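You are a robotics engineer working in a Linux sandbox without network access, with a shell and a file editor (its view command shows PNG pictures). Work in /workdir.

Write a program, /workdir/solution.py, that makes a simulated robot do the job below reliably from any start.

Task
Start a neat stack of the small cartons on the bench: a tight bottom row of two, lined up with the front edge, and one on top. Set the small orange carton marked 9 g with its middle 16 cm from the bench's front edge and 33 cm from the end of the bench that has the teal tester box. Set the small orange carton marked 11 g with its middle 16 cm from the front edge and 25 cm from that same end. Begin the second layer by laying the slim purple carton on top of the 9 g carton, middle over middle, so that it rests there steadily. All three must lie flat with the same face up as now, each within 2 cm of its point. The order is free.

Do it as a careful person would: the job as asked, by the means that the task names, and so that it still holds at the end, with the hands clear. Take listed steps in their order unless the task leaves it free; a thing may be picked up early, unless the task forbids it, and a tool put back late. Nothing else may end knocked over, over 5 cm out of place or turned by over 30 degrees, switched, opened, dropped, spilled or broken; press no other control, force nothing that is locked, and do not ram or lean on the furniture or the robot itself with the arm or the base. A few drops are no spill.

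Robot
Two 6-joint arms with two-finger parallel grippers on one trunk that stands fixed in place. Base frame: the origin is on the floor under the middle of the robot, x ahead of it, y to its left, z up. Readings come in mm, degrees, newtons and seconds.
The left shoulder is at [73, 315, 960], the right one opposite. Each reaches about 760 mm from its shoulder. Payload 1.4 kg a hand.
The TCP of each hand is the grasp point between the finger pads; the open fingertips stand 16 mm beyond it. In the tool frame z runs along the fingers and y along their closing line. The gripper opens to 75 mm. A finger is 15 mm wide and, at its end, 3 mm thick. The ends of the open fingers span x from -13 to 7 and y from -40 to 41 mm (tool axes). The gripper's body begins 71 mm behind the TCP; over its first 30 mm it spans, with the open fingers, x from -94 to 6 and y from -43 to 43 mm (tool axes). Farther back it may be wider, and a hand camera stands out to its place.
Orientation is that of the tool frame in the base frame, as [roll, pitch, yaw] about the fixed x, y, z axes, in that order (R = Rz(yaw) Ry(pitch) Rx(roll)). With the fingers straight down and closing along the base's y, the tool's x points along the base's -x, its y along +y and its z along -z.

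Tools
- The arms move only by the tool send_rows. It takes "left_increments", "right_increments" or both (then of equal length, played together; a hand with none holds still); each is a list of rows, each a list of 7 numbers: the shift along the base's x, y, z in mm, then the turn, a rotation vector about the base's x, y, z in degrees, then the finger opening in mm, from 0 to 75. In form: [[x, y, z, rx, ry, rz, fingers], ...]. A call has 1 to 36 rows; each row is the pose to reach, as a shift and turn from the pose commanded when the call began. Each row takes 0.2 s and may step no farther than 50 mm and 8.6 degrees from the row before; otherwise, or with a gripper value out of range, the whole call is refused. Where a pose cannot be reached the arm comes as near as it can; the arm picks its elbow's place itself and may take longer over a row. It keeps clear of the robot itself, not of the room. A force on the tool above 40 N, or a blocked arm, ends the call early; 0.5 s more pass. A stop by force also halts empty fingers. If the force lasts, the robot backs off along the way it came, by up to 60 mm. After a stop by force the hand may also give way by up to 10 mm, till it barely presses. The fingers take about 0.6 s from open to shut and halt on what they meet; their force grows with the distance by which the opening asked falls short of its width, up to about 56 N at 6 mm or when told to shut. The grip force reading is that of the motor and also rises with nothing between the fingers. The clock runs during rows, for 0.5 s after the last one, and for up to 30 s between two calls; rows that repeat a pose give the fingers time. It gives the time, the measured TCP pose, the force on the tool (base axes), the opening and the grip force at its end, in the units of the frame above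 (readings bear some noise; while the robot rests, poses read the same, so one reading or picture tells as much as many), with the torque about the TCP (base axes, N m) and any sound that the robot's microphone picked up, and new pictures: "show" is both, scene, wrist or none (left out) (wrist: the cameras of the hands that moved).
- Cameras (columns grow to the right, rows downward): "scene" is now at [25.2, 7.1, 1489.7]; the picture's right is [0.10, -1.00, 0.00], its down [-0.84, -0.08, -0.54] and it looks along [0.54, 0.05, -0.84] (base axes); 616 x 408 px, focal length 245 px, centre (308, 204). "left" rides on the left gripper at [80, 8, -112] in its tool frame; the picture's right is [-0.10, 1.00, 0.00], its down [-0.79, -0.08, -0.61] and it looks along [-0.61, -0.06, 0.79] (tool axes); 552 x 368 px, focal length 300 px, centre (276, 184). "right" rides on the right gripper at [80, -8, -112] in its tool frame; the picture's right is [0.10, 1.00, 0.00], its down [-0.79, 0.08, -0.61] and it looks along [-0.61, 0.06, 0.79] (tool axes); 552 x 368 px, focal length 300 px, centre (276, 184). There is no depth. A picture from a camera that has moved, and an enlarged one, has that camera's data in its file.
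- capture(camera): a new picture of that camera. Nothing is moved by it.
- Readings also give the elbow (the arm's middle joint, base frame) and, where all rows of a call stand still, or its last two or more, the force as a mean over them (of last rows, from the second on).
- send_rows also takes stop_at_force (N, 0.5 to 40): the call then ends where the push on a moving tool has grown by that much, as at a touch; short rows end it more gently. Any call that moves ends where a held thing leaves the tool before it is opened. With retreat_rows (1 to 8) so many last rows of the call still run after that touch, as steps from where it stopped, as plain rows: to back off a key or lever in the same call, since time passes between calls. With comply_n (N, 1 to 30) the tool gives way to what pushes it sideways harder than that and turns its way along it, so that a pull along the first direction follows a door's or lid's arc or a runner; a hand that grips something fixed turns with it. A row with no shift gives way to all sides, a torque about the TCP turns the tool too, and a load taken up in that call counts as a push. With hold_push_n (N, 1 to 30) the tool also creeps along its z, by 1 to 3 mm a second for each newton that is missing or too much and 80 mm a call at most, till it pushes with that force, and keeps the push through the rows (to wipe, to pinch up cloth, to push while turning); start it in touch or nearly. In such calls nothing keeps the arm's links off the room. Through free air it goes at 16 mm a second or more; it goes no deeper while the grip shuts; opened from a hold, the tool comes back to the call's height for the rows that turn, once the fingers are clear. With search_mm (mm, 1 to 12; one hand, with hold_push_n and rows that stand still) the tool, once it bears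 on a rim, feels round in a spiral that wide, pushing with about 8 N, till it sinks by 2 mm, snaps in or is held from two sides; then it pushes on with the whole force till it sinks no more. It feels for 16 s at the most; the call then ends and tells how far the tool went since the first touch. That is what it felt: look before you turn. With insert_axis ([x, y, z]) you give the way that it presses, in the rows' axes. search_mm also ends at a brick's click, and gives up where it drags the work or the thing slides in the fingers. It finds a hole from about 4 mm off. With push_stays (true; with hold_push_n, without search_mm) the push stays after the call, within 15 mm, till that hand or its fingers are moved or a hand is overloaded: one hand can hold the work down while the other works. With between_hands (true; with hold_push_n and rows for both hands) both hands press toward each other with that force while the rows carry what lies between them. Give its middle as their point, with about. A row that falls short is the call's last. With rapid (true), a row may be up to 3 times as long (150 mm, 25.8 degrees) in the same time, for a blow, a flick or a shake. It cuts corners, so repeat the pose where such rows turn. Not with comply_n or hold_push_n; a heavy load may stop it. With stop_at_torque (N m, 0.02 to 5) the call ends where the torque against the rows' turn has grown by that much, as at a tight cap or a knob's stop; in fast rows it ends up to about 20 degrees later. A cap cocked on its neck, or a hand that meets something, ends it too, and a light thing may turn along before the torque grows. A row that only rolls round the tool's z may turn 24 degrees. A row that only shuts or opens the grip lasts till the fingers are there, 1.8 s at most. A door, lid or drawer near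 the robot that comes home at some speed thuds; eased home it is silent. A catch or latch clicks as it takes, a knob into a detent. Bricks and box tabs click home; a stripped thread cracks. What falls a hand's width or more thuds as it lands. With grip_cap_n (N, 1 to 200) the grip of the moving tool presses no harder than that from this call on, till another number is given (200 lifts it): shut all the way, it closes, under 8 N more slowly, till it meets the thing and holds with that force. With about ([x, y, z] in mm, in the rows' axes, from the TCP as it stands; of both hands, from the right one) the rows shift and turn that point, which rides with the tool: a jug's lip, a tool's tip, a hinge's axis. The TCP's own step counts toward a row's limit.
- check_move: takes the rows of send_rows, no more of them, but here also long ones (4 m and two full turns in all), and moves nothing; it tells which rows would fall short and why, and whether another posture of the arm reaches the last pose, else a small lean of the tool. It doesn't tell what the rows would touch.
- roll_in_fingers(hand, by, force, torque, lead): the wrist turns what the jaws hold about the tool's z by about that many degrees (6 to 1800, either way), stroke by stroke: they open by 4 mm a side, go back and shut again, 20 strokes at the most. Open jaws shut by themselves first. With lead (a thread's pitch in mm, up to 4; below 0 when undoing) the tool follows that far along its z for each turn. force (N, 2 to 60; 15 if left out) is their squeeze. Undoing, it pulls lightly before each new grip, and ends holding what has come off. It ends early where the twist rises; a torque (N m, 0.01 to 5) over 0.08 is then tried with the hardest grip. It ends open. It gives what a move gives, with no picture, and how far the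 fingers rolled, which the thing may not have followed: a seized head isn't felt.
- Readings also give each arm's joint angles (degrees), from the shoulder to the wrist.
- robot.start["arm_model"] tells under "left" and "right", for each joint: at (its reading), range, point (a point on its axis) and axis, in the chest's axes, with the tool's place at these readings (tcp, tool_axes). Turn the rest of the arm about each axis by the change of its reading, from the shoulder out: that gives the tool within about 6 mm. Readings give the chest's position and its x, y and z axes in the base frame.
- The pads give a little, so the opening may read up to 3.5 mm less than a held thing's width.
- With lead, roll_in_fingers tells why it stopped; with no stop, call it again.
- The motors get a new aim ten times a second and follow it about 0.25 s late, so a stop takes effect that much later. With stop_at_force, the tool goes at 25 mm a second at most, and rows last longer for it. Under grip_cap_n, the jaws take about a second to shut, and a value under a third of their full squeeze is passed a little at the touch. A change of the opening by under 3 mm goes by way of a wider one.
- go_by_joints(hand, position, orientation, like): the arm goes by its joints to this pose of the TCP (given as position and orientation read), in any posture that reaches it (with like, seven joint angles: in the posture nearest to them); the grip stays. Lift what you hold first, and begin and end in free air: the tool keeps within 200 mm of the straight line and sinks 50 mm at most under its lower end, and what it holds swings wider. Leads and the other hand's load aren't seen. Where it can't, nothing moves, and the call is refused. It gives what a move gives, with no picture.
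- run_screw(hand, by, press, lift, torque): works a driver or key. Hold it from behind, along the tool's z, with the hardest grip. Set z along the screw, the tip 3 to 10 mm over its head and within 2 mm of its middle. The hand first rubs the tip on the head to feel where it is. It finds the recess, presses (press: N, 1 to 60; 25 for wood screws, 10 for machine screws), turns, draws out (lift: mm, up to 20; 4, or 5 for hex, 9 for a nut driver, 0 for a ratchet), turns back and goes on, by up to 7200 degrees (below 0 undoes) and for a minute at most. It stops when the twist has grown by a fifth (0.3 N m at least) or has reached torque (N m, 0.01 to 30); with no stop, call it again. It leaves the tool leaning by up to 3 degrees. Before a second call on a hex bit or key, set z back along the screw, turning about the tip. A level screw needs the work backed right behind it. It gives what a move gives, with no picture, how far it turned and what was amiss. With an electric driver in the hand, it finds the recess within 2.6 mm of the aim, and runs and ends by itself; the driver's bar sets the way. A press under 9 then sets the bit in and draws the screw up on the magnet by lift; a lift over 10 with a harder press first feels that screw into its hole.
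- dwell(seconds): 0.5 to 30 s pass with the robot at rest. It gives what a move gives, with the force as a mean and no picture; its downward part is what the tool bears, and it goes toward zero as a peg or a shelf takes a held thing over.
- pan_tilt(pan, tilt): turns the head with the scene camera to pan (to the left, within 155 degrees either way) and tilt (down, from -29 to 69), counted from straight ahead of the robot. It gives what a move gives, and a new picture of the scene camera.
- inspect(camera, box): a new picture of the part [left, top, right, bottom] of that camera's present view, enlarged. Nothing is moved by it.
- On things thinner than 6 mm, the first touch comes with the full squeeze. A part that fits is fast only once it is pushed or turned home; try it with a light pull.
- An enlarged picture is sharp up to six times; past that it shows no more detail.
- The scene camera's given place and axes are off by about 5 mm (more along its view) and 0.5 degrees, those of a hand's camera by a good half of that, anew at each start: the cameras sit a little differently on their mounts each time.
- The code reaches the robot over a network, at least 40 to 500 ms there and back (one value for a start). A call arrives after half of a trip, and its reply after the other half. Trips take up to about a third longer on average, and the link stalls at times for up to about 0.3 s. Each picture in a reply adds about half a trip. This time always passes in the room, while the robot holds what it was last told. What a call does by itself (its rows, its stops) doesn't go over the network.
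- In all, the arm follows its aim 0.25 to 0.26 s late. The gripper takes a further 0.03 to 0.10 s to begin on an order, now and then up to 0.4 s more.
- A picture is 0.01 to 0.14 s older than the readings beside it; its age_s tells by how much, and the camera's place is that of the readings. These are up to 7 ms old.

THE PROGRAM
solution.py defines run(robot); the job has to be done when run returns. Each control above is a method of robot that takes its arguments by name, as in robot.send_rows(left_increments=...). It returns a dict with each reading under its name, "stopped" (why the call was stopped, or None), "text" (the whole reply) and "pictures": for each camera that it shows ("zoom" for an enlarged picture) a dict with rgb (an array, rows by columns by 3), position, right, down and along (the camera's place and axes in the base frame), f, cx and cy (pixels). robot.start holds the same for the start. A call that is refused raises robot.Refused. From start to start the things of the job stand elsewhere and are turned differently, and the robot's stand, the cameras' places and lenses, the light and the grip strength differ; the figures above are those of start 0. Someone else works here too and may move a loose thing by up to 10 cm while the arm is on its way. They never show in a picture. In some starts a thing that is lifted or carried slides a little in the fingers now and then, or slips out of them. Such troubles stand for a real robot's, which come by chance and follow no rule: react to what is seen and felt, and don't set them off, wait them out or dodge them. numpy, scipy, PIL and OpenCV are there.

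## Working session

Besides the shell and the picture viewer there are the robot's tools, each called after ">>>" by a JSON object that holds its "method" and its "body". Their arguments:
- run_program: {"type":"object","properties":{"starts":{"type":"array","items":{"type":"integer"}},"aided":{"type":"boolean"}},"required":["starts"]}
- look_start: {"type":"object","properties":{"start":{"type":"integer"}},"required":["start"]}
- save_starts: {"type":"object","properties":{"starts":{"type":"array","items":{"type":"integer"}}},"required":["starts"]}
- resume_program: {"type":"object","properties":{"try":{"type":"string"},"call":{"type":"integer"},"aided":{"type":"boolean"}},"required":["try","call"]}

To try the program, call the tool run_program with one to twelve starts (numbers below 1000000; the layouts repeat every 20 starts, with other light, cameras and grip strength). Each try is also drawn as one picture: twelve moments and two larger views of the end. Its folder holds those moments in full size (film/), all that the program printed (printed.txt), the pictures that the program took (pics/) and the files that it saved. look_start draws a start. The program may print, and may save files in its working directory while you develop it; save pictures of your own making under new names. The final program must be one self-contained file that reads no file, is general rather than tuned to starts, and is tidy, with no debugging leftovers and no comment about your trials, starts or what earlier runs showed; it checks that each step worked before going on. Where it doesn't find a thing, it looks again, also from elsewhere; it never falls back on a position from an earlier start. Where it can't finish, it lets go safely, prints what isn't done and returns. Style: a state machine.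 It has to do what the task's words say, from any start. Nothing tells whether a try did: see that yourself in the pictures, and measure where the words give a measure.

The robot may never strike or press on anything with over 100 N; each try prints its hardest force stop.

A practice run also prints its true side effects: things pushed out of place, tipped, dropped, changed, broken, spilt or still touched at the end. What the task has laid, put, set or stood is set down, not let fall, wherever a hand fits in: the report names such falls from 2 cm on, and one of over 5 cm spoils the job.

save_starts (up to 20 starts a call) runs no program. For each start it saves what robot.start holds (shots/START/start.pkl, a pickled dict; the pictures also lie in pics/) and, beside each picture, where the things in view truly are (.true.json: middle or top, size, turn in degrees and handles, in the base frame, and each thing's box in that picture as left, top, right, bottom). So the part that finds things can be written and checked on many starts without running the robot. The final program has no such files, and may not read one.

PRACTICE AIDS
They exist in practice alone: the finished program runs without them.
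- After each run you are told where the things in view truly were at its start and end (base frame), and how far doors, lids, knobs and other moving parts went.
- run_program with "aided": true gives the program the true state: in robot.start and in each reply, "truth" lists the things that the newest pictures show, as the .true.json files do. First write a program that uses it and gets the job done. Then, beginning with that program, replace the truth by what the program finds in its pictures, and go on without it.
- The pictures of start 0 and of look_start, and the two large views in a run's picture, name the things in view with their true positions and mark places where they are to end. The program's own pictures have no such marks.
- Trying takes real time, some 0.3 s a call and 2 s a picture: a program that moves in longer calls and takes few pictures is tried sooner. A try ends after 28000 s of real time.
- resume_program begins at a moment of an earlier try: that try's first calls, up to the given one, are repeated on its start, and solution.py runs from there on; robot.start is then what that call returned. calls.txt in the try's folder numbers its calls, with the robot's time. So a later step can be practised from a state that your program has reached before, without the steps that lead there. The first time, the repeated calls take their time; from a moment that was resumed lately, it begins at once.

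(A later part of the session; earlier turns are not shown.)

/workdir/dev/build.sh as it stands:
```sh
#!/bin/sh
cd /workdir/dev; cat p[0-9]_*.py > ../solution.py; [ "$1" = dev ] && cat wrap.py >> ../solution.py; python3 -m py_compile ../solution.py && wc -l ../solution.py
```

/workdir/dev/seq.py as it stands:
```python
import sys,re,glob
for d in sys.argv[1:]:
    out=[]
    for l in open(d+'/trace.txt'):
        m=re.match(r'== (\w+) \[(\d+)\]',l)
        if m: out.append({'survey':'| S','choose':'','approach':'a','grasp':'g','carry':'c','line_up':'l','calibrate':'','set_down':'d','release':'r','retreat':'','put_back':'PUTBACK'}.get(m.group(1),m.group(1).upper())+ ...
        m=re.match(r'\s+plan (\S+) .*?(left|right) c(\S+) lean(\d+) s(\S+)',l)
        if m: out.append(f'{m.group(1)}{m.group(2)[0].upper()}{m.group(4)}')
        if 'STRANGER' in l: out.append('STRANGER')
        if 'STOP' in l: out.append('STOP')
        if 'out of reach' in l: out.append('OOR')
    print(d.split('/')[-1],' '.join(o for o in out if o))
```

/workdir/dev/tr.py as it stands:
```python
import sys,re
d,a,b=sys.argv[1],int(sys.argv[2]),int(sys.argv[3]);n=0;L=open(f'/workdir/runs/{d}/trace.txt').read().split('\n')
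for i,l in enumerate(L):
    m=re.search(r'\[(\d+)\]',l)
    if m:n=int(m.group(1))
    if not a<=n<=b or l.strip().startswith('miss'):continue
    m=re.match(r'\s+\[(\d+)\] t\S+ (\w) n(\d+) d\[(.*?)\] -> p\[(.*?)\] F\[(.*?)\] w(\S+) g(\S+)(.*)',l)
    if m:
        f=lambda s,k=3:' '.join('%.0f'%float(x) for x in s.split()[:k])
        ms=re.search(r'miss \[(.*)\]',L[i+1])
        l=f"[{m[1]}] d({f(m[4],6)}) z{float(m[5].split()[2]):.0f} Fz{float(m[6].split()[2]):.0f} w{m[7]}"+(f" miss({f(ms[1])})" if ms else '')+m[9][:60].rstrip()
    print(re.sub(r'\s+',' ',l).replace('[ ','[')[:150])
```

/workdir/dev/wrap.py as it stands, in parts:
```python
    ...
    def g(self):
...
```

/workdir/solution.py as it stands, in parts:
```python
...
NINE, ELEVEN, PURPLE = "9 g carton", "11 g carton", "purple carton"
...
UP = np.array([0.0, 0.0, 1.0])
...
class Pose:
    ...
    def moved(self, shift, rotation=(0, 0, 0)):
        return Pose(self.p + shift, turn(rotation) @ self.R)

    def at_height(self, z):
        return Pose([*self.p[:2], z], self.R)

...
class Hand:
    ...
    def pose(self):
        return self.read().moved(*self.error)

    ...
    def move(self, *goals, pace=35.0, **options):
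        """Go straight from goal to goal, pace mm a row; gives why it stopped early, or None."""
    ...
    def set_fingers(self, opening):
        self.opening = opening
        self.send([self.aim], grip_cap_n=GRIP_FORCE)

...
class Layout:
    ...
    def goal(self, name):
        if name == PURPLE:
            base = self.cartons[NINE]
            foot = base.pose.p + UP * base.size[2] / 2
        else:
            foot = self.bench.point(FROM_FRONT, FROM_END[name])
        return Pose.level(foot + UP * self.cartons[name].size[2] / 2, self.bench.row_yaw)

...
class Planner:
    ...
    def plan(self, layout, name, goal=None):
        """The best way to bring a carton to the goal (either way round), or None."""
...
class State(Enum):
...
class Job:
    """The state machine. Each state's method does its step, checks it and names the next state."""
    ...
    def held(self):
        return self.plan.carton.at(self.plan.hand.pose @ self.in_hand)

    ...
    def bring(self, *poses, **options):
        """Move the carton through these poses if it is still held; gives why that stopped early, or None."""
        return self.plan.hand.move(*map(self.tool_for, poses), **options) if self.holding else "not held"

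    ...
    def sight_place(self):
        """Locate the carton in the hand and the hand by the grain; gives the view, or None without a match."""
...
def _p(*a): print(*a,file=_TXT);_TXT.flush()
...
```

>>> {"method": "run_program", "body": {"starts": [50,51,52,53,54,55,56,57,58,59], "aided": true}}

```text
start 50: the program ran to its end; ended at 185 s after 107 calls; force stops 0; side effects: none; picture: runs/010_start50/film.png
truly, at the start (base frame, mm): 9 g roller box middle [444.0, 174.0, 811.0], turned 180.0 degrees; bench top top [700.0, 500.0, 800.0], turned 180.0 degrees; 11 g roller box middle [408.0, -135.0, 811.0], turned 180.0 degrees; 12 mm spark plug box middle [553.0, -14.0, 811.0], turned 180.0 degrees; sundries drawer middle [493.0, 18.0, 679.0], slid to 0.0 (shut 0.0, open 330.0); plugs drawer middle [493.0, 500.0, 679.0], slid to 0.0 (shut 0.0, open 330.0); indicator bulb middle [700.0, -63.0, 832.0], turned 180.0 degrees; indicator bulb middle [700.0, -28.0, 832.0], turned 180.0 degrees; bulb rack middle [700.0, -81.0, 812.0], turned 180.0 degrees
truly, at the end (base frame, mm): 9 g roller box middle [456.0, 25.0, 811.0], turned 90.0 degrees; bench top top [700.0, 500.0, 800.0], turned 180.0 degrees; 11 g roller box middle [458.0, -52.0, 811.0], turned -90.0 degrees; 12 mm spark plug box middle [455.0, 24.0, 833.0], turned -90.0 degrees
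truly, parts that move: sundries drawer slides from 0 (shut) to 330 (open) mm: 0 at the start, 0 to 0 on the way, 0 at the end; plugs drawer slides from 0 (shut) to 330 (open) mm: 0 at the start, 0 to 0 on the way, 0 at the end; test button slides from 0 (shut) to 4 (open) mm: -0 at the start, -0 to -0 on the way, -0 at the end; tester power switch turns from -12 (shut) to 12 (open) degrees: -12 at the start, -12 to -12 on the way, -12 at the end
Done: the three cartons are stacked.

start 51: the program ran to its end; ended at 202 s after 101 calls; force stops 0; side effects: none; picture: runs/010_start51/film.png
truly, at the start (base frame, mm): 9 g roller box middle [435.0, 212.0, 811.0], turned 180.0 degrees; bench top top [700.0, 450.0, 800.0], turned 180.0 degrees; 11 g roller box middle [448.0, -190.0, 811.0], turned 180.0 degrees; 12 mm spark plug box middle [556.0, -99.0, 811.0], turned 180.0 degrees; sundries drawer middle [493.0, -32.0, 679.0], slid to 0.0 (shut 0.0, open 330.0); blackened bulb middle [700.0, -182.0, 832.0], turned 180.0 degrees; indicator bulb middle [700.0, -147.0, 832.0], turned 180.0 degrees; plugs drawer middle [493.0, 450.0, 679.0], slid to 0.0 (shut 0.0, open 330.0); indicator bulb middle [700.0, -112.0, 832.0], turned 180.0 degrees; bulb rack middle [700.0, -165.0, 812.0], turned 180.0 degrees
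truly, at the end (base frame, mm): 9 g roller box middle [457.0, -19.0, 811.0], turned 90.0 degrees; bench top top [700.0, 450.0, 800.0], turned 180.0 degrees; 11 g roller box middle [460.0, -101.0, 811.0], turned -90.0 degrees; 12 mm spark plug box middle [456.0, -17.0, 833.0], turned -90.0 degrees
truly, parts that move: sundries drawer slides from 0 (shut) to 330 (open) mm: 0 at the start, 0 to 0 on the way, 0 at the end; plugs drawer slides from 0 (shut) to 330 (open) mm: 0 at the start, 0 to 0 on the way, 0 at the end; tester power switch turns from -12 (shut) to 12 (open) degrees: -12 at the start, -12 to -12 on the way, -12 at the end; test button slides from 0 (shut) to 4 (open) mm: -0 at the start, -0 to -0 on the way, -0 at the end
Done: the three cartons are stacked.

start 52: the program ran to its end; ended at 186 s after 91 calls; force stops 0; side effects: none; picture: runs/010_start52/film.png
truly, at the start (base frame, mm): 9 g roller box middle [447.0, 167.0, 811.0], turned 180.0 degrees; bench top top [700.0, 500.0, 800.0], turned 180.0 degrees; 11 g roller box middle [460.0, -215.0, 811.0], turned 180.0 degrees; 12 mm spark plug box middle [595.0, -103.0, 811.0], turned 180.0 degrees; plugs drawer middle [493.0, 500.0, 679.0], slid to 0.0 (shut 0.0, open 330.0); blackened bulb middle [700.0, -142.0, 832.0], turned 180.0 degrees; indicator bulb middle [700.0, -107.0, 832.0], turned 180.0 degrees; sundries drawer middle [493.0, 18.0, 679.0], slid to 0.0 (shut 0.0, open 330.0); bulb rack middle [700.0, -125.0, 812.0], turned 180.0 degrees; indicator bulb middle [700.0, -72.0, 832.0], turned 180.0 degrees
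truly, at the end (base frame, mm): 9 g roller box middle [458.0, 27.0, 811.0], turned 90.0 degrees; bench top top [700.0, 500.0, 800.0], turned 180.0 degrees; 11 g roller box middle [458.0, -51.0, 811.0], turned -89.0 degrees; 12 mm spark plug box middle [456.0, 27.0, 833.0], turned -90.0 degrees
truly, parts that move: plugs drawer slides from 0 (shut) to 330 (open) mm: 0 at the start, 0 to 0 on the way, 0 at the end; sundries drawer slides from 0 (shut) to 330 (open) mm: 0 at the start, 0 to 0 on the way, 0 at the end; test button slides from 0 (shut) to 4 (open) mm: -0 at the start, -0 to -0 on the way, -0 at the end; tester power switch turns from -12 (shut) to 12 (open) degrees: -12 at the start, -12 to -12 on the way, -12 at the end
Done: the three cartons are stacked.

start 53: the program ran to its end; ended at 176 s after 101 calls; force stops 0; side effects: none; picture: runs/010_start53/film.png
truly, at the start (base frame, mm): 9 g roller box middle [399.0, 144.0, 811.0], turned 180.0 degrees; bench top top [650.0, 500.0, 800.0], turned 180.0 degrees; 11 g roller box middle [394.0, -239.0, 811.0], turned 180.0 degrees; 12 mm spark plug box middle [426.0, -184.0, 811.0], turned 180.0 degrees; indicator bulb middle [650.0, -185.0, 832.0], turned 180.0 degrees; indicator bulb middle [650.0, -220.0, 832.0], turned 180.0 degrees; blackened bulb middle [650.0, -255.0, 832.0], turned 180.0 degrees; bulb rack middle [650.0, -239.0, 812.0], turned 180.0 degrees; plugs drawer middle [443.0, 500.0, 679.0], slid to 0.0 (shut 0.0, open 330.0); sundries drawer middle [443.0, 18.0, 679.0], slid to 0.0 (shut 0.0, open 330.0); 743 drive belt pack middle [662.0, 511.0, 811.0], turned -83.0 degrees
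truly, at the end (base frame, mm): 9 g roller box middle [408.0, 29.0, 811.0], turned 90.0 degrees; bench top top [650.0, 500.0, 800.0], turned 180.0 degrees; 11 g roller box middle [408.0, -53.0, 811.0], turned -90.0 degrees; 12 mm spark plug box middle [406.0, 29.0, 833.0], turned -90.0 degrees; plugs drawer middle [443.0, 500.0, 679.0], slid to 0.0 (shut 0.0, open 330.0)
truly, parts that move: plugs drawer slides from 0 (shut) to 330 (open) mm: 0 at the start, 0 to 0 on the way, 0 at the end; sundries drawer slides from 0 (shut) to 330 (open) mm: 0 at the start, 0 to 0 on the way, 0 at the end; test button slides from 0 (shut) to 4 (open) mm: -0 at the start, -0 to -0 on the way, -0 at the end; tester power switch turns from -12 (shut) to 12 (open) degrees: -12 at the start, -12 to -12 on the way, -12 at the end
Done: the three cartons are stacked.

start 54: the program ran to its end; ended at 199 s after 93 calls; force stops 0; side effects: none; picture: runs/010_start54/film.png
truly, at the start (base frame, mm): 9 g roller box middle [492.0, 159.0, 811.0], turned 180.0 degrees; bench top top [750.0, 500.0, 800.0], turned 180.0 degrees; 11 g roller box middle [512.0, -140.0, 811.0], turned 180.0 degrees; 12 mm spark plug box middle [630.0, -6.0, 811.0], turned 180.0 degrees; plugs drawer middle [543.0, 500.0, 679.0], slid to 0.0 (shut 0.0, open 330.0)
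truly, at the end (base frame, mm): 9 g roller box middle [508.0, 24.0, 811.0], turned 90.0 degrees; bench top top [750.0, 500.0, 800.0], turned 180.0 degrees; 11 g roller box middle [508.0, -50.0, 811.0], turned -90.0 degrees; 12 mm spark plug box middle [509.0, 21.0, 833.0], turned 90.0 degrees
truly, parts that move: plugs drawer slides from 0 (shut) to 330 (open) mm: 0 at the start, 0 to 0 on the way, 0 at the end; sundries drawer slides from 0 (shut) to 330 (open) mm: 0 at the start, 0 to 0 on the way, 0 at the end; test button slides from 0 (shut) to 4 (open) mm: -0 at the start, -0 to -0 on the way, -0 at the end; tester power switch turns from -12 (shut) to 12 (open) degrees: -12 at the start, -12 to -12 on the way, -12 at the end
Done: the three cartons are stacked.

start 55: the program ran to its end; ended at 178 s after 105 calls; force stops 0; side effects: none; picture: runs/010_start55/film.png
truly, at the start (base frame, mm): 9 g roller box middle [432.0, 318.0, 811.0], turned 180.0 degrees; 11 g roller box middle [443.0, -123.0, 811.0], turned 180.0 degrees; 12 mm spark plug box middle [574.0, -19.0, 811.0], turned 180.0 degrees; sundries drawer middle [493.0, 18.0, 679.0], slid to 0.0 (shut 0.0, open 330.0)
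truly, at the end (base frame, mm): 9 g roller box middle [457.0, 26.0, 811.0], turned 89.0 degrees; bench top top [700.0, 500.0, 800.0], turned 180.0 degrees; 11 g roller box middle [458.0, -54.0, 811.0], turned -89.0 degrees; 12 mm spark plug box middle [456.0, 24.0, 833.0], turned -90.0 degrees; plugs drawer middle [493.0, 500.0, 679.0], slid to 0.0 (shut 0.0, open 330.0)
truly, parts that move: sundries drawer slides from 0 (shut) to 330 (open) mm: 0 at the start, 0 to 0 on the way, 0 at the end; tester power switch turns from -12 (shut) to 12 (open) degrees: -12 at the start, -12 to -12 on the way, -12 at the end; test button slides from 0 (shut) to 4 (open) mm: -0 at the start, -0 to -0 on the way, -0 at the end; plugs drawer slides from 0 (shut) to 330 (open) mm: 0 at the start, 0 to 0 on the way, 0 at the end
Done: the three cartons are stacked.

start 56: the program ran to its end; ended at 202 s after 110 calls; force stops 0; side effects: none; picture: runs/010_start56/film.png
truly, at the start (base frame, mm): 9 g roller box middle [503.0, 242.0, 811.0], turned 180.0 degrees; bench top top [750.0, 550.0, 800.0], turned 180.0 degrees; 11 g roller box middle [529.0, -82.0, 811.0], turned 180.0 degrees; 12 mm spark plug box middle [608.0, 2.0, 811.0], turned 180.0 degrees; sundries drawer middle [543.0, 68.0, 679.0], slid to 0.0 (shut 0.0, open 330.0); plugs drawer middle [543.0, 550.0, 679.0], slid to 0.0 (shut 0.0, open 330.0)
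truly, at the end (base frame, mm): 9 g roller box middle [508.0, 76.0, 811.0], turned 90.0 degrees; bench top top [750.0, 550.0, 800.0], turned 180.0 degrees; 11 g roller box middle [510.0, -2.0, 811.0], turned -90.0 degrees; 12 mm spark plug box middle [508.0, 75.0, 833.0], turned 90.0 degrees
truly, parts that move: sundries drawer slides from 0 (shut) to 330 (open) mm: 0 at the start, 0 to 0 on the way, 0 at the end; plugs drawer slides from 0 (shut) to 330 (open) mm: 0 at the start, 0 to 0 on the way, 0 at the end; tester power switch turns from -12 (shut) to 12 (open) degrees: -12 at the start, -12 to -12 on the way, -12 at the end; test button slides from 0 (shut) to 4 (open) mm: -0 at the start, -0 to -0 on the way, -0 at the end
Done: the three cartons are stacked.

start 57: the program ran to its end; ended at 165 s after 100 calls; force stops 0; side effects: none; picture: runs/010_start57/film.png
truly, at the start (base frame, mm): 9 g roller box middle [436.0, 42.0, 811.0], turned 180.0 degrees; bench top top [700.0, 450.0, 800.0], turned 180.0 degrees; 11 g roller box middle [416.0, -298.0, 811.0], turned 180.0 degrees; 12 mm spark plug box middle [469.0, -234.0, 811.0], turned 180.0 degrees; plugs drawer middle [493.0, 450.0, 679.0], slid to 0.0 (shut 0.0, open 330.0); indicator bulb middle [700.0, -239.0, 832.0], turned 180.0 degrees; indicator bulb middle [700.0, -274.0, 832.0], turned 180.0 degrees; blackened bulb middle [700.0, -309.0, 832.0], turned 180.0 degrees; 743 drive belt pack middle [712.0, 461.0, 811.0], turned -83.0 degrees
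truly, at the end (base frame, mm): 9 g roller box middle [458.0, -22.0, 811.0], turned 90.0 degrees; bench top top [700.0, 450.0, 800.0], turned 180.0 degrees; 11 g roller box middle [457.0, -100.0, 811.0], turned -90.0 degrees; 12 mm spark plug box middle [457.0, -23.0, 833.0], turned -90.0 degrees
truly, parts that move: plugs drawer slides from 0 (shut) to 330 (open) mm: 0 at the start, 0 to 0 on the way, 0 at the end; sundries drawer slides from 0 (shut) to 330 (open) mm: 0 at the start, 0 to 0 on the way, 0 at the end
Done: the three cartons are stacked.

start 58: the program ran to its end; ended at 184 s after 109 calls; force stops 0; side effects: none; picture: runs/010_start58/film.png
truly, at the start (base frame, mm): 9 g roller box middle [374.0, 161.0, 811.0], turned 180.0 degrees; bench top top [650.0, 450.0, 800.0], turned 180.0 degrees; 11 g roller box middle [355.0, -170.0, 811.0], turned 180.0 degrees; 12 mm spark plug box middle [509.0, -104.0, 811.0], turned 180.0 degrees; plugs drawer middle [443.0, 450.0, 679.0], slid to 0.0 (shut 0.0, open 330.0); blackened bulb middle [650.0, -183.0, 832.0], turned 180.0 degrees; indicator bulb middle [650.0, -148.0, 832.0], turned 180.0 degrees; indicator bulb middle [650.0, -113.0, 832.0], turned 180.0 degrees; bulb rack middle [650.0, -167.0, 812.0], turned 180.0 degrees; sundries drawer middle [443.0, -32.0, 679.0], slid to 0.0 (shut 0.0, open 330.0); 743 drive belt pack middle [662.0, 461.0, 811.0], turned -83.0 degrees; 815 drive belt pack middle [648.0, 610.0, 811.0], turned -94.0 degrees
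truly, at the end (base frame, mm): 9 g roller box middle [409.0, -20.0, 811.0], turned 90.0 degrees; bench top top [650.0, 450.0, 800.0], turned 180.0 degrees; 11 g roller box middle [409.0, -101.0, 811.0], turned -90.0 degrees; 12 mm spark plug box middle [407.0, -21.0, 833.0], turned -90.0 degrees; plugs drawer middle [443.0, 450.0, 679.0], slid to 0.0 (shut 0.0, open 330.0)
truly, parts that move: plugs drawer slides from 0 (shut) to 330 (open) mm: 0 at the start, 0 to 0 on the way, 0 at the end; sundries drawer slides from 0 (shut) to 330 (open) mm: 0 at the start, 0 to 0 on the way, 0 at the end; tester power switch turns from -12 (shut) to 12 (open) degrees: -12 at the start, -12 to -12 on the way, -12 at the end; test button slides from 0 (shut) to 4 (open) mm: -0 at the start, -0 to -0 on the way, -0 at the end
Done: the three cartons are stacked.

start 59: the program ran to its end; ended at 175 s after 95 calls; force stops 0; side effects: none; picture: runs/010_start59/film.png
truly, at the start (base frame, mm): 9 g roller box middle [456.0, 176.0, 811.0], turned 180.0 degrees; bench top top [700.0, 500.0, 800.0], turned 180.0 degrees; 11 g roller box middle [462.0, -132.0, 811.0], turned 180.0 degrees; 12 mm spark plug box middle [566.0, -62.0, 811.0], turned 180.0 degrees; sundries drawer middle [493.0, 18.0, 679.0], slid to 0.0 (shut 0.0, open 330.0); plugs drawer middle [493.0, 500.0, 679.0], slid to 0.0 (shut 0.0, open 330.0); blackened bulb middle [700.0, -126.0, 832.0], turned 180.0 degrees; indicator bulb middle [700.0, -91.0, 832.0], turned 180.0 degrees; indicator bulb middle [700.0, -56.0, 832.0], turned 180.0 degrees; bulb rack middle [700.0, -109.0, 812.0], turned 180.0 degrees
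truly, at the end (base frame, mm): 9 g roller box middle [458.0, 28.0, 811.0], turned 90.0 degrees; bench top top [700.0, 500.0, 800.0], turned 180.0 degrees; 11 g roller box middle [458.0, -52.0, 811.0], turned -90.0 degrees; 12 mm spark plug box middle [456.0, 28.0, 833.0], turned -90.0 degrees
truly, parts that move: sundries drawer slides from 0 (shut) to 330 (open) mm: 0 at the start, 0 to 0 on the way, 0 at the end; plugs drawer slides from 0 (shut) to 330 (open) mm: 0 at the start, 0 to 0 on the way, 0 at the end; tester power switch turns from -12 (shut) to 12 (open) degrees: -12 at the start, -12 to -12 on the way, -12 at the end; test button slides from 0 (shut) to 4 (open) mm: -0 at the start, -0 to -0 on the way, -0 at the end
Done: the three cartons are stacked.
```

```bash
cd /workdir/dev; python3 seq.py ../runs/010_start*; python3 tr.py 010_start54 52 93 | cut -c1-150 | grep -v "^==" | tail -48; ls ../runs/010_start54
```

```text
010_start50 | S0 11R20 a g c l d r | S28 9L20 a ABORT | S37 9L20 a g c l d r | S66 purpleR35 a g c l d r | S94
010_start51 | S0 11R20 a ABORT | S12 11R20 a g c l d r | S40 9L25 a g c l d r | S67 purpleR25 a g c l d r | S96
010_start52 | S0 | S6 9L20 a g c l d r | S32 11R20 a g c l d r | S58 purpleR35 a g c l d r | S86
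010_start53 | S0 9L20 a ABORT | S12 9L20 a g c l d r | S40 11R20 a g c l d r | S68 purpleR30 a g c l d r | S96
010_start54 | S0 11R25 a g c l d r | S31 9L30 a g c l d r | S60 purpleL45 a g c l d r | S88
010_start55 | S0 | S6 11R20 a g ABORT | S18 11R25 a g c l d r | S45 9L20 a g c l d r | S72 purpleR35 a g c l d r | S100
010_start56 | S0 | S6 9L25 a ABORT | S14 11R30 a g c l d r | S43 9L25 a g c l d r | S73 purpleL40 a g c l d r | S105
010_start57 | S0 9R20 a ABORT | S10 9L25 a g c l d r | S37 11R20 a g c l d r | S64 purpleR20 a g c l d r | S95
010_start58 | S0 11R20 a g c l d r | S30 9L20 a g c l d r | S57 purpleR20 a g c STOP r | S76 purpleR20 a g c l d r | S104
010_start59 | S0 | S6 11R20 a g c l d r | S32 9L20 a g c l d r | S61 purpleR30 a g c l d r | S90
[60] d(4 20 104 -2 -2 -0) z916 Fz-2 w64.4 miss(0 1 2)
[61] d(-351 461 86 11 37 117) z1012 Fz-3 w74.5 miss(-1 1 3)
 [63] fit purple q0.90 d[-0. -0. 0. 0. -0. 0.] at[639.5 -9.5 811.5] yaw-1.3 tilt0.0
 [64] fit orange q0.82 d[-0. 0. 0. -0. -0. 0.] at[515.2 -50.5 811. ] yaw-91.2 tilt0.0
 [65] fit orange q0.93 d[0. 0. -0. 0. 0. 0.] at[515.3 22.5 811. ] yaw-90.5 tilt0.0
 rise 3.0
 11 g carton [515.2 -50.5 811. ] yaw -91.2 tilt 0.0 off [0.4 2.1 0. ]
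 9 g carton [515.3 22.5 811. ] yaw -90.5 tilt 0.0 off [-0.7 -4.9 0. ]
 purple carton [639.5 -9.5 811.5] yaw -1.3 tilt 0.0 off [124.2 -32.1 -22. ]
 plan purple carton left c7.6 lean45 s-27 o49.0 h24 stop[86.9 -22.4] bend[0. 0.] goal[515.3 22.5 833.5] -91
[67] d(409 -522 -127 12 -46 -27) z889 Fz-1 w48.8 miss(1 -1 4)
 [68] fit purple q0.99 d[-0.5 5.9 5.8 1.3 -0.1 0.5] at[638.9 -3.6 817.3] yaw-0.8 tilt1.3 TRUE [630.0, -6.0, 811.0] 180.0 0
[69] d(-4 10 -10 3 1 1) z884 Fz2 w48.8 miss(1 -1 1)
 [70] fit purple q1.00 d[-0.8 -0.2 -0.4 0.3 0.2 -0. ] at[638.7 -9.7 811.1] yaw-1.3 tilt0.3 TRUE [630.0, -6.0, 811.0] 180.0 0
[71] d(35 -7 -39 -1 -1 -0) z838 Fz1 w48.8 miss(0 -0 2)
 [72] fit purple q0.65 d[1. 1. 2.1 -0.3 0.2 0.7] at[640.5 -8.6 813.6] yaw-0.6 tilt0.4 TRUE [630.0, -6.0, 811.0] 180.0 0
[73] d(0 0 0 -0 -0 -0) z840 Fz1 w22.5
 error [11. 8.5 -16.2 1.3 3.4 -0.5] held [639.4 -12.9 811.5] yaw -2.1 tilt 0.3
 TRUE [632.0, -12.0, 812.0] 180.0 0
[74] d(4 2 43 -1 -2 2) z860 Fz-3 w22.5 miss(-1 0 -4)
 [75] fit purple q0.77 d[-1.7 -2.4 0.4 0. 0.5 0. ] at[636.9 -11.6 832. ] yaw-1.4 tilt1.0 TRUE [630.0, -9.0, 830.0] -179.0 1
[76] d(-33 24 -3 2 -1 -28) z862 Fz-1 w22.5 miss(-2 0 -1)
 [77] fit purple q0.86 d[0.1 -0.4 0.4 -0.1 -0.2 0. ] at[599.9 0.2 835. ] yaw-28.2 tilt0.2 TRUE [594.0, 1.0, 832.0] 154.0 1
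 grain 0.87 d[1.3 -1.2 -1.8 0.6 0.2 1.1]
[78] d(-49 33 7 4 -1 -51) z882 Fz-0 w22.5
[79] d(-13 5 -14 1 -0 -12) z872 Fz2 w22.5 miss(1 1 -0)
 [80] fit purple q0.72 d[0.6 -1.1 -0.4 0.7 -0. 0. ] at[517.6 22.9 842.6] yaw-90.5 tilt1.3 TRUE [507.0, 21.0, 850.0] 91.0 1
 grain 0.88 d[-1.4 0.3 8.2 0.2 0.8 -0.1]
[81] d(-0 2 -10 -1 -1 -0) z860 Fz0 w22.5 miss(-2 0 -3)
[82] d(5 -1 15 -1 -1 1) z861 Fz-2 w22.5 miss(0 1 -2)
[83] d(-6 0 -23 1 1 -0) z856 Fz3 w22.5 miss(0 0 2)
[84] d(-1 0 -11 1 0 0) z855 Fz5 w22.5 miss(-0 -1 8)
 [85] fit purple q0.69 d[0.1 -0.2 -0.3 0. 0. 0. ] at[515.4 23. 834.4] yaw-90.9 tilt0.5 TRUE [508.0, 22.0, 834.0] 90.0 1
 grain 0.80 d[1.5 1.5 0.3 -0.1 -0. 0.3]
 error [12.4 9.2 -9.5 1.9 4.4 0.8] held [517.1 24.5 834.8] yaw -90.6 tilt 0.7
 TRUE [508.0, 22.0, 834.0] 90.0 1
[86] d(2 -0 7 -0 -1 -0) z856 Fz3 w22.5 miss(0 -0 -0)
[87] d(0 0 0 0 -0 -0) z854 Fz1 w37.4
[88] d(4 33 96 -1 -2 -0) z930 Fz-2 w37.4 miss(1 -1 1)
[89] d(-354 424 69 20 56 114) z1011 Fz-3 w75.2 miss(-2 1 1)
 [91] fit purple q1.00 d[-16.2 0.7 22. 0. -0. -0.1] at[516.5 20. 833.5] yaw89.4 tilt0.0
 [92] fit orange q0.79 d[-0. 0. 0. -0. -0. -0.] at[515.3 -50.5 811. ] yaw88.9 tilt0.0
 [93] fit orange q0.62 d[-5.3 -0.4 -0. -0. -0. -0.1] at[515.8 23.7 811. ] yaw89.9 tilt0.0
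 rise 4.9
 11 g carton [515.3 -50.5 811. ] yaw 88.9 tilt 0.0 off [0.6 2.4 0. ]
 purple carton [516.5 20. 833.5] yaw 89.4 tilt 0.0 off [0.7 -3.7 0. ]
 9 g carton [515.8 23.7 811. ] yaw 89.9 tilt 0.0 off [-0.2 -3.5 0. ]

calls.txt
ctx.pkl
film
film.png
log.pkl
pics
printed.txt
solution.py
trace.txt
```

```bash
cd /workdir/dev; cat > t27.py <<'EOF'
import re,glob,sys
for p in sorted(glob.glob('../runs/'+sys.argv[1]+'/trace.txt')):
    st=None;w0=None;name=''
    for l in open(p):
        m=re.match(r'== (\w+)',l)
        if m: st=m[1]
        m=re.match(r'\s+plan (\S+)',l)
        if m: name=m[1];w0=None
        m=re.match(r'\s+\[(\d+)\] t(\S+) \w n(\d+) .* w(\S+) g(\S+)(.*)',l)
        if m:
            w=float(m[4])
            if st=='grasp':w0=w;t0=float(m[2]);n0=int(m[1])
            elif st in('carry','line_up','set_down') and w0 and (w<w0-5 or 'held thing' in m[6]):
                print(p.split('/')[2],name,st,'call+',int(m[1])-n0,'t+%.1f'%(float(m[2])-t0),'n',m[3],re.findall(r'row \d+',m[6]));w0=None
EOF
python3 t27.py '*'
```

```text
005_start1 9 carry call+ 4 t+9.4 n 30 ['row 30']
005_start7 purple carry call+ 4 t+5.4 n 30 ['row 8']
006_start12 9 carry call+ 1 t+2.3 n 4 ['row 4']
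006_start14 9 carry call+ 3 t+2.5 n 30 ['row 1']
006_start14 9 carry call+ 3 t+4.2 n 30 ['row 9']
007_start17 9 carry call+ 1 t+2.4 n 4 ['row 4']
007_start17 purple carry call+ 1 t+2.2 n 5 ['row 5']
008_start17 9 carry call+ 3 t+7.7 n 30 ['row 27']
009_start41 11 carry call+ 1 t+2.4 n 4 ['row 4']
009_start43 9 carry call+ 3 t+3.9 n 31 ['row 1']
009_start44 9 carry call+ 1 t+2.2 n 4 ['row 4']
009_start47 9 carry call+ 3 t+7.6 n 30 ['row 26']
009_start47 9 carry call+ 1 t+1.9 n 4 []
010_start58 purple carry call+ 1 t+2.4 n 4 ['row 4']
```

```bash
cd /workdir/dev; cat > inject.py <<'EOF'

# ======== practice only: let the purple carton fall near the row once, to test the recovery
_lu=Job.line_up;_DONE=[]
def _line_up(self):
    if self.plan.carton.name==PURPLE and not _DONE and self.plan.goal.p[2]>825:
        _DONE.append(1);rng=np.random.default_rng(int(abs(self.link.robot.start['pictures']['scene']['position'][0])*1000))
        self.sight_place();g=self.plan.goal
        off=np.array([rng.uniform(15,50),rng.uniform(-30,30),20]);sw=rng.uniform(-70,70)
        self.bring(self.held.pose.at_height(g.p[2]+20),g.moved(off,UP*sw),pace=9.0)
        _p('INJECT',off,sw);h=self.plan.hand;h.set_fingers(45.0);h.opening=0.0;h.move(h.pose.moved(15*UP))
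        self.in_hand=None;self.fallen.add(PURPLE);return State.RETREAT
    return _lu(self)
Job.line_up=_line_up
EOF
./build.sh dev; cat inject.py >> ../solution.py
```

```text
1489 ../solution.py
```

>>> {"method": "run_program", "body": {"starts": [60,62,63,64,65,66,69,71], "aided": true}}

```text
start 60: the program ran to its end; ended at 171 s after 107 calls; force stops 0; side effects: none; picture: runs/011_start60/film.png
truly, at the start (base frame, mm): 9 g roller box middle [452.0, 423.0, 811.0], turned 180.0 degrees; bench top top [700.0, 550.0, 800.0], turned 180.0 degrees; 11 g roller box middle [426.0, -72.0, 811.0], turned 180.0 degrees; 12 mm spark plug box middle [594.0, 64.0, 811.0], turned 180.0 degrees; sundries drawer middle [493.0, 68.0, 679.0], slid to 0.0 (shut 0.0, open 330.0); plugs drawer middle [493.0, 550.0, 679.0], slid to 0.0 (shut 0.0, open 330.0)
truly, at the end (base frame, mm): 9 g roller box middle [458.0, 76.0, 811.0], turned 89.0 degrees; bench top top [700.0, 550.0, 800.0], turned 180.0 degrees; 11 g roller box middle [459.0, -3.0, 811.0], turned -90.0 degrees; 12 mm spark plug box middle [503.0, 89.0, 825.0], turned 64.0 degrees
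truly, parts that move: sundries drawer slides from 0 (shut) to 330 (open) mm: 0 at the start, 0 to 0 on the way, 0 at the end; plugs drawer slides from 0 (shut) to 330 (open) mm: 0 at the start, 0 to 0 on the way, 0 at the end
Not done: the three cartons were not seen in their places.

start 62: the program ran to its end; ended at 217 s after 104 calls; force stops 3, the hardest at 40 N; side effects: none; picture: runs/011_start62/film.png
truly, at the start (base frame, mm): 9 g roller box middle [446.0, 184.0, 811.0], turned 180.0 degrees; bench top top [700.0, 500.0, 800.0], turned 180.0 degrees; 11 g roller box middle [463.0, -234.0, 811.0], turned 180.0 degrees; 12 mm spark plug box middle [542.0, -136.0, 811.0], turned 180.0 degrees; plugs drawer middle [493.0, 500.0, 679.0], slid to 0.0 (shut 0.0, open 330.0); sundries drawer middle [493.0, 18.0, 679.0], slid to 0.0 (shut 0.0, open 330.0); indicator bulb middle [700.0, -81.0, 832.0], turned 180.0 degrees; bulb rack middle [700.0, -134.0, 812.0], turned 180.0 degrees
truly, at the end (base frame, mm): 9 g roller box middle [461.0, 29.0, 811.0], turned 91.0 degrees; bench top top [700.0, 500.0, 800.0], turned 180.0 degrees; 11 g roller box middle [460.0, -49.0, 811.0], turned -90.0 degrees; 12 mm spark plug box middle [517.0, 14.0, 811.0], turned -67.0 degrees; sundries drawer middle [493.0, 18.0, 679.0], slid to 0.0 (shut 0.0, open 330.0); indicator bulb middle [700.0, -81.0, 832.0], turned 180.0 degrees; indicator bulb middle [700.0, -116.0, 832.0], turned 180.0 degrees; bulb rack middle [700.0, -134.0, 812.0], turned 180.0 degrees; blackened bulb middle [700.0, -151.0, 832.0], turned 180.0 degrees; microfibre cloth middle [740.0, 239.0, 805.0]
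truly, parts that move: plugs drawer slides from 0 (shut) to 330 (open) mm: 0 at the start, 0 to 0 on the way, 0 at the end; sundries drawer slides from 0 (shut) to 330 (open) mm: 0 at the start, 0 to 0 on the way, 0 at the end; test button slides from 0 (shut) to 4 (open) mm: -0 at the start, -0 to -0 on the way, -0 at the end
Not done: the three cartons were not seen in their places.

start 63: the program ran to its end; ended at 254 s after 133 calls; force stops 0; side effects: none; picture: runs/011_start63/film.png
truly, at the start (base frame, mm): 9 g roller box middle [397.0, 228.0, 811.0], turned 180.0 degrees; bench top top [650.0, 450.0, 800.0], turned 180.0 degrees; 11 g roller box middle [401.0, -215.0, 811.0], turned 180.0 degrees; 12 mm spark plug box middle [519.0, -141.0, 811.0], turned 180.0 degrees; sundries drawer middle [443.0, -32.0, 679.0], slid to 0.0 (shut 0.0, open 330.0); indicator bulb middle [650.0, -140.0, 832.0], turned 180.0 degrees; indicator bulb middle [650.0, -175.0, 832.0], turned 180.0 degrees; bulb rack middle [650.0, -194.0, 812.0], turned 180.0 degrees
truly, at the end (base frame, mm): 9 g roller box middle [407.0, -20.0, 811.0], turned 90.0 degrees; bench top top [650.0, 450.0, 800.0], turned 180.0 degrees; 11 g roller box middle [406.0, -99.0, 811.0], turned -91.0 degrees; 12 mm spark plug box middle [408.0, -20.0, 833.0], turned -90.0 degrees
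truly, parts that move: sundries drawer slides from 0 (shut) to 330 (open) mm: 0 at the start, 0 to 0 on the way, 0 at the end; plugs drawer slides from 0 (shut) to 330 (open) mm: 0 at the start, 0 to 0 on the way, 0 at the end; test button slides from 0 (shut) to 4 (open) mm: -0 at the start, -0 to -0 on the way, -0 at the end; tester power switch turns from -12 (shut) to 12 (open) degrees: -12 at the start, -12 to -12 on the way, -12 at the end
Not done: the purple carton does not have its top up.

start 64: the program ran to its end; ended at 163 s after 99 calls; force stops 0; side effects: none; picture: runs/011_start64/film.png
truly, at the start (base frame, mm): 9 g roller box middle [439.0, 220.0, 811.0], turned 180.0 degrees; bench top top [700.0, 500.0, 800.0], turned 180.0 degrees; 11 g roller box middle [436.0, -152.0, 811.0], turned 180.0 degrees; 12 mm spark plug box middle [548.0, -51.0, 811.0], turned 180.0 degrees; sundries drawer middle [493.0, 18.0, 679.0], slid to 0.0 (shut 0.0, open 330.0); plugs drawer middle [493.0, 500.0, 679.0], slid to 0.0 (shut 0.0, open 330.0); blackened bulb middle [700.0, -106.0, 832.0], turned 180.0 degrees; indicator bulb middle [700.0, -71.0, 832.0], turned 180.0 degrees; bulb rack middle [700.0, -89.0, 812.0], turned 180.0 degrees; indicator bulb middle [700.0, -36.0, 832.0], turned 180.0 degrees
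truly, at the end (base frame, mm): 9 g roller box middle [457.0, 26.0, 811.0], turned 90.0 degrees; bench top top [700.0, 500.0, 800.0], turned 180.0 degrees; 11 g roller box middle [456.0, -50.0, 811.0], turned -90.0 degrees; 12 mm spark plug box middle [505.0, -9.0, 825.0], turned -135.0 degrees
truly, parts that move: sundries drawer slides from 0 (shut) to 330 (open) mm: 0 at the start, 0 to 0 on the way, 0 at the end; plugs drawer slides from 0 (shut) to 330 (open) mm: 0 at the start, 0 to 0 on the way, 0 at the end; tester power switch turns from -12 (shut) to 12 (open) degrees: -12 at the start, -12 to -12 on the way, -12 at the end; test button slides from 0 (shut) to 4 (open) mm: -0 at the start, -0 to -0 on the way, -0 at the end
Not done: the three cartons were not seen in their places.

start 65: the program ran to its end; ended at 215 s after 104 calls; force stops 0; side effects: none; picture: runs/011_start65/film.png
truly, at the start (base frame, mm): 9 g roller box middle [456.0, 215.0, 811.0], turned -180.0 degrees; bench top top [700.0, 500.0, 800.0], turned -180.0 degrees; 11 g roller box middle [474.0, -150.0, 811.0], turned -180.0 degrees; 12 mm spark plug box middle [567.0, -58.0, 811.0], turned -180.0 degrees; sundries drawer middle [493.0, 19.0, 679.0], slid to 0.0 (shut 0.0, open 330.0); plugs drawer middle [493.0, 500.0, 679.0], slid to 0.0 (shut 0.0, open 330.0); indicator bulb middle [700.0, -105.0, 832.0], turned 180.0 degrees; indicator bulb middle [700.0, -70.0, 832.0], turned -180.0 degrees; bulb rack middle [700.0, -124.0, 812.0], turned -180.0 degrees
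truly, at the end (base frame, mm): 9 g roller box middle [460.0, 27.0, 811.0], turned 90.0 degrees; bench top top [700.0, 500.0, 800.0], turned -180.0 degrees; 11 g roller box middle [459.0, -51.0, 811.0], turned -89.0 degrees; 12 mm spark plug box middle [502.0, 36.0, 811.0], turned -81.0 degrees
truly, parts that move: sundries drawer slides from 0 (shut) to 330 (open) mm: 0 at the start, 0 to 0 on the way, 0 at the end; plugs drawer slides from 0 (shut) to 330 (open) mm: 0 at the start, 0 to 0 on the way, 0 at the end; tester power switch turns from -12 (shut) to 12 (open) degrees: -12 at the start, -12 to -12 on the way, -12 at the end; test button slides from 0 (shut) to 4 (open) mm: -0 at the start, -0 to -0 on the way, -0 at the end
Not done: the purple carton is not set in its place.

start 66: the program ran to its end; ended at 185 s after 105 calls; force stops 0; side effects: none; picture: runs/011_start66/film.png
truly, at the start (base frame, mm): 9 g roller box middle [436.0, 194.0, 811.0], turned 180.0 degrees; bench top top [700.0, 450.0, 800.0], turned 180.0 degrees; 11 g roller box middle [445.0, -220.0, 811.0], turned 180.0 degrees; 12 mm spark plug box middle [537.0, -171.0, 811.0], turned 180.0 degrees; sundries drawer middle [493.0, -32.0, 679.0], slid to 0.0 (shut 0.0, open 330.0); blackened bulb middle [700.0, -203.0, 832.0], turned 180.0 degrees; indicator bulb middle [700.0, -168.0, 832.0], turned 180.0 degrees; indicator bulb middle [700.0, -133.0, 832.0], turned 180.0 degrees; bulb rack middle [700.0, -186.0, 812.0], turned 180.0 degrees
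truly, at the end (base frame, mm): 9 g roller box middle [457.0, -23.0, 811.0], turned 90.0 degrees; bench top top [700.0, 450.0, 800.0], turned 180.0 degrees; 11 g roller box middle [457.0, -101.0, 811.0], turned -90.0 degrees; 12 mm spark plug box middle [512.0, -27.0, 824.0], turned -147.0 degrees
truly, parts that move: sundries drawer slides from 0 (shut) to 330 (open) mm: 0 at the start, 0 to 0 on the way, 0 at the end; plugs drawer slides from 0 (shut) to 330 (open) mm: 0 at the start, 0 to 0 on the way, 0 at the end; test button slides from 0 (shut) to 4 (open) mm: -0 at the start, -0 to -0 on the way, -0 at the end
Not done: the three cartons were not seen in their places.

start 69: the program ran to its end; ended at 210 s after 115 calls; force stops 0; side effects: none; picture: runs/011_start69/film.png
truly, at the start (base frame, mm): 9 g roller box middle [452.0, 140.0, 811.0], turned 180.0 degrees; bench top top [700.0, 500.0, 800.0], turned 180.0 degrees; 11 g roller box middle [435.0, -224.0, 811.0], turned 180.0 degrees; 12 mm spark plug box middle [568.0, -132.0, 811.0], turned 180.0 degrees; plugs drawer middle [493.0, 500.0, 679.0], slid to 0.0 (shut 0.0, open 330.0); sundries drawer middle [493.0, 18.0, 679.0], slid to 0.0 (shut 0.0, open 330.0); blackened bulb middle [700.0, -165.0, 832.0], turned 180.0 degrees; indicator bulb middle [700.0, -130.0, 832.0], turned 180.0 degrees; indicator bulb middle [700.0, -95.0, 832.0], turned 180.0 degrees; bulb rack middle [700.0, -148.0, 812.0], turned 180.0 degrees
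truly, at the end (base frame, mm): 9 g roller box middle [458.0, 28.0, 811.0], turned 90.0 degrees; bench top top [700.0, 500.0, 800.0], turned 180.0 degrees; 11 g roller box middle [457.0, -50.0, 811.0], turned -90.0 degrees; 12 mm spark plug box middle [458.0, 31.0, 833.0], turned -91.0 degrees
truly, parts that move: plugs drawer slides from 0 (shut) to 330 (open) mm: 0 at the start, 0 to 0 on the way, 0 at the end; sundries drawer slides from 0 (shut) to 330 (open) mm: 0 at the start, 0 to 0 on the way, 0 at the end; tester power switch turns from -12 (shut) to 12 (open) degrees: -12 at the start, -12 to -12 on the way, -12 at the end; test button slides from 0 (shut) to 4 (open) mm: -0 at the start, -0 to -0 on the way, -0 at the end
Not done: the purple carton does not have its top up.

start 71: the program ran to its end; ended at 275 s after 153 calls; force stops 0; side effects: none; picture: runs/011_start71/film.png
truly, at the start (base frame, mm): 9 g roller box middle [435.0, 212.0, 811.0], turned 180.0 degrees; bench top top [700.0, 450.0, 800.0], turned 180.0 degrees; 11 g roller box middle [448.0, -190.0, 811.0], turned 180.0 degrees; 12 mm spark plug box middle [556.0, -99.0, 811.0], turned 180.0 degrees; sundries drawer middle [493.0, -32.0, 679.0], slid to 0.0 (shut 0.0, open 330.0); blackened bulb middle [700.0, -182.0, 832.0], turned 180.0 degrees; indicator bulb middle [700.0, -147.0, 832.0], turned 180.0 degrees; indicator bulb middle [700.0, -112.0, 832.0], turned 180.0 degrees; bulb rack middle [700.0, -165.0, 812.0], turned 180.0 degrees
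truly, at the end (base frame, mm): 9 g roller box middle [460.0, -23.0, 811.0], turned 89.0 degrees; bench top top [700.0, 450.0, 800.0], turned 180.0 degrees; 11 g roller box middle [457.0, -102.0, 811.0], turned -90.0 degrees; 12 mm spark plug box middle [461.0, -18.0, 833.0], turned -90.0 degrees
truly, parts that move: sundries drawer slides from 0 (shut) to 330 (open) mm: 0 at the start, 0 to 0 on the way, 0 at the end; plugs drawer slides from 0 (shut) to 330 (open) mm: 0 at the start, 0 to 0 on the way, 0 at the end; tester power switch turns from -12 (shut) to 12 (open) degrees: -12 at the start, -12 to -12 on the way, -12 at the end; test button slides from 0 (shut) to 4 (open) mm: -0 at the start, -0 to -0 on the way, -0 at the end
Not done: the three cartons were not seen in their places.
```

```bash
cd /workdir/dev; python3 seq.py ../runs/011_start*; grep -h INJECT ../runs/011_start*/trace.txt; python3 tr.py 011_start62 76 110 | cut -c1-170 | tail -42
```

```text
011_start60 | S0 | S6 11R20 a g c l d r | S34 9L20 a g c l d r | S61 purpleL35 a g c | S86
011_start62 | S0 | S6 9L20 a g c l d r | S32 11R20 a g c STOP r | S50 11R20 a g c l d r | S77 purpleR20 a g c STOP STOP STOP
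011_start63 | S0 11R20 a g c l d r | S28 9L20 a g c l d r | S56 purpleR20 a ABORT | S65 purpleR35 a g c | S88 purpleR20 a g c l d r | S120
011_start64 | S0 | S6 11R20 a g c l d r | S31 9L20 a g c l d r | S57 purpleR30 a g c | S78
011_start65 | S0 | S6 11R20 a g c STOP r | S23 11R20 a g c l d r | S48 9L20 a g c l d r | S76 purpleR30 a g c | S99
011_start66 | S0 | S6 11R20 a g c l d r | S32 9L25 a g c l d r | S61 purpleR20 a g c | S84
011_start69 | S0 | S6 9L20 a g c l d r | S32 11R20 a g c l d r | S59 purpleR25 a g c | S83 purpleL35 a g c l d r | S110
011_start71 | S0 | S6 11R20 a g c l d r | S32 9L25 a g c l d r | S61 purpleR25 a g c | S87 purpleL35 a ABORT | S96 purpleL45 a g c l d r | S126
INJECT [31.3 19.2 20. ] -38.600557104958874
INJECT [34.4  5.7 20. ] 48.89685055857332
INJECT [ 36.9 -21.1  20. ] -32.62506835710913
INJECT [ 43.2 -25.8  20. ] -49.766933193677616
INJECT [37.1  3.8 20. ] 8.40979570126646
INJECT [39.3  4.5 20. ] -60.08718366307469
INJECT [26.7 -6.8 20. ] 27.4524240251544
INJECT [ 39.  -27.3  20. ] 22.7103680509546
[77] d(3 -11 108 2 -2 0) z916 Fz-2 w63.9 miss(1 0 4)
== survey [77]
[78] d(-302 -447 80 -2 27 -119) z1003 Fz-2 w74.6 miss(-1 -0 1)
 [80] fit purple q0.99 d[0. -0. 0. 0. -0. 0.] at[552.4 -139.6 811.5] yaw0.3 tilt0.0
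 [81] fit orange q0.90 d[0. 0. 0. 0. -0. 0.] at[469.6 -51.7 811. ] yaw-89.5 tilt0.0
 [82] fit orange q0.93 d[0. 0. -0. 0. 0. -0.] at[466.8 23.2 811. ] yaw-90.0 tilt0.0
 rise 0.9
 11 g carton [469.6 -51.7 811. ] yaw -89.5 tilt 0.0 off [0.8 3. 0. ]
 9 g carton [466.8 23.2 811. ] yaw -90.0 tilt 0.0 off [-1.6 -2.1 0. ]
 purple carton [552.4 -139.6 811.5] yaw 0.3 tilt 0.0 off [85.7 -162.9 -22. ]
== choose [82]
 plan purple carton right c4.3 lean20 s0 o49.0 h24 stop[64.2 -122.1] bend[0. 0.] goal[466.8 23.2 833.5] 90
== approach [83]
[84] d(369 371 -119 -7 -21 29) z892 Fz2 w49.2 miss(-0 2 3)
 [85] fit purple q0.95 d[9.9 -11.5 -0.5 1.4 -2.7 -0.1] at[562.4 -151.1 811. ] yaw0.2 tilt3.0 TRUE [542.0, -136.0, 811.0] 180.0 0
[86] d(9 -14 5 2 -4 -0) z882 Fz-1 w49.2 miss(0 -2 2)
 [87] fit purple q0.94 d[0.3 0.5 3.1 -0.7 0.1 -0.4] at[552.7 -139.1 814.6] yaw-0.0 tilt0.7 TRUE [542.0, -136.0, 811.0] 180.0 0
== grasp [87]
[88] d(18 2 -62 -1 1 -0) z830 Fz0 w49.2 miss(1 -1 4)
 [89] fit purple q0.98 d[0.4 1.3 0.4 -0.9 0.6 0.2] at[552.9 -138.3 811.9] yaw0.6 tilt1.0 TRUE [542.0, -136.0, 811.0] 180.0 0
[90] d(-4 4 -4 -2 2 0) z827 Fz-2 w49.2 miss(-0 -1 1)
 [91] fit purple q1.00 d[-1.3 2.8 -0. -0.4 0.3 0.2] at[551.2 -136.9 811.5] yaw0.6 tilt0.5 TRUE [542.0, -136.0, 811.0] 180.0 0
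[92] d(-0 4 2 -0 0 -1) z828 Fz0 w49.2 miss(2 1 2)
 [93] fit purple q1.00 d[-0.5 -0.2 0.7 0.3 0.3 -0. ] at[551.9 -139.9 812.2] yaw0.3 tilt0.5 TRUE [542.0, -136.0, 811.0] 180.0 0
[94] d(0 0 0 0 0 0) z828 Fz0 w22.6
 error [5. -11.4 -4.3 -2.4 5.2 0.9] held [552.4 -138.4 811.5] yaw 0.2 tilt 0.5
 TRUE [542.0, -136.0, 812.0] 180.0 0
== carry [94]
[95] d(5 -1 41 1 -2 0) z852 Fz-3 w22.6 miss(-0 -0 1)
 [96] fit purple q0.89 d[0.7 -1.1 0.9 0. -0.3 0. ] at[552.8 -141.3 837.4] yaw0.3 tilt0.4 TRUE [541.0, -136.0, 836.0] -180.0 0
[97] d(-26 46 -5 -2 -1 23) z851 Fz-2 w22.6 miss(-1 1 0)
 [98] fit purple q0.88 d[0.1 -0.1 -0.3 -0.1 0.2 0. ] at[530. -98.1 835.2] yaw22.6 tilt0.2 TRUE [521.0, -99.0, 834.0] -158.0 0
 grain 0.86 d[0.6 -4.9 -1.2 0.5 -0.6 -0.3]
[99] d(-17 58 10 -5 -1 52) z871 Fz-1 w22.6
[100] d(-18 62 -1 -4 -7 56) z846 Fz-3 w22.6 miss(22 -11 -24) STOP stopped in row 31 (right hand): the force on the tool
INJECT [34.4 5.7 20. ] 48.89685055857332
[101] d(0 0 0 0 0 0) z850 Fz0 w45.4
[102] d(0 0 19 0 -1 -0) z877 Fz-8 w15.5 miss(5 4 12)
== retreat [102]
[103] d(7 -16 112 5 -7 -1) z859 Fz-2 w0.0 miss(-6 15 -104) STOP stopped in row 3 (right hand): the force on the tool p
[104] d(6 -16 116 5 -7 -0) z872 Fz-2 w0.0 miss(2 19 -92) STOP stopped in row 4 (right hand): the force on the tool p
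```

```bash
cd /workdir/dev; python3 - <<'EOF'
import pickle
L=pickle.load(open('../runs/011_start62/log.pkl','rb'))
for n in (99,100,102,103,104):
    o=L[n][2];print(n,o['right_position'],o['right_orientation'],o['right_joint angles'],o['right_wrist_force'],o['stopped']); print('   ',[l[:300] for l in o['text'].split('\n') if not l.startswith(('left','right','chest','head','t:'))])
print(L[0][2]['arm_model']['right']['range'])
EOF
```

```text
99 [511.4, -26.0, 871.2] [-175.5, 24.3, -104.7] [30.1, 49.6, 0.0, 59.0, 50.6, 76.4, -41.7] [-6.4, -3.4, -0.7] None
    []
100 [515.1, 34.7, 846.1] [-168.7, 20.2, -55.0] [34.8, 69.2, 0.0, 27.0, 71.9, 70.2, -86.1] [-10.3, -7.0, -2.7] stopped in row 31 (right hand): the force on the tool passed its limit at 40 N (the readings are from after the stop); the commanded pose is now the measured one
    ['stops so far: 1, the hardest at 40 N', 'stopped in row 31 (right hand): the force on the tool passed its limit at 40 N (the readings are from after the stop); the commanded pose is now the measured one']
102 [520.2, 38.7, 877.0] [-165.2, 20.3, -54.2] [34.8, 66.3, 0.0, 26.4, 71.9, 70.2, -85.6] [-27.8, -17.0, -8.1] None
    ['stops so far: 1, the hardest at 40 N']
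103 [517.4, 35.8, 859.3] [-167.4, 20.3, -55.4] [34.8, 67.9, 0.0, 26.9, 71.8, 70.2, -85.2] [0.5, 1.3, -1.8] stopped in row 3 (right hand): the force on the tool passed its limit at 40 N (the readings are from after the stop); the commanded pose is now the measured one
    ['stops so far: 2, the hardest at 40 N', 'stopped in row 3 (right hand): the force on the tool passed its limit at 40 N (the readings are from after the stop); the commanded pose is now the measured one']
104 [525.3, 40.0, 871.5] [-164.6, 20.2, -54.3] [34.7, 67.5, 0.0, 25.4, 71.1, 70.3, -85.5] [1.5, -0.8, -1.5] stopped in row 4 (right hand): the force on the tool passed its limit at 40 N (the readings are from after the stop); the commanded pose is now the measured one
    ['stops so far: 3, the hardest at 40 N', 'stopped in row 4 (right hand): the force on the tool passed its limit at 40 N (the readings are from after the stop); the commanded pose is now the measured one']
[[-148.0, 173.0], [-88.0, 118.0], [0.0, 0.0], [2.0, 175.0], [-88.0, 88.0], [2.0, 178.0], [-118.0, 118.0]]
```

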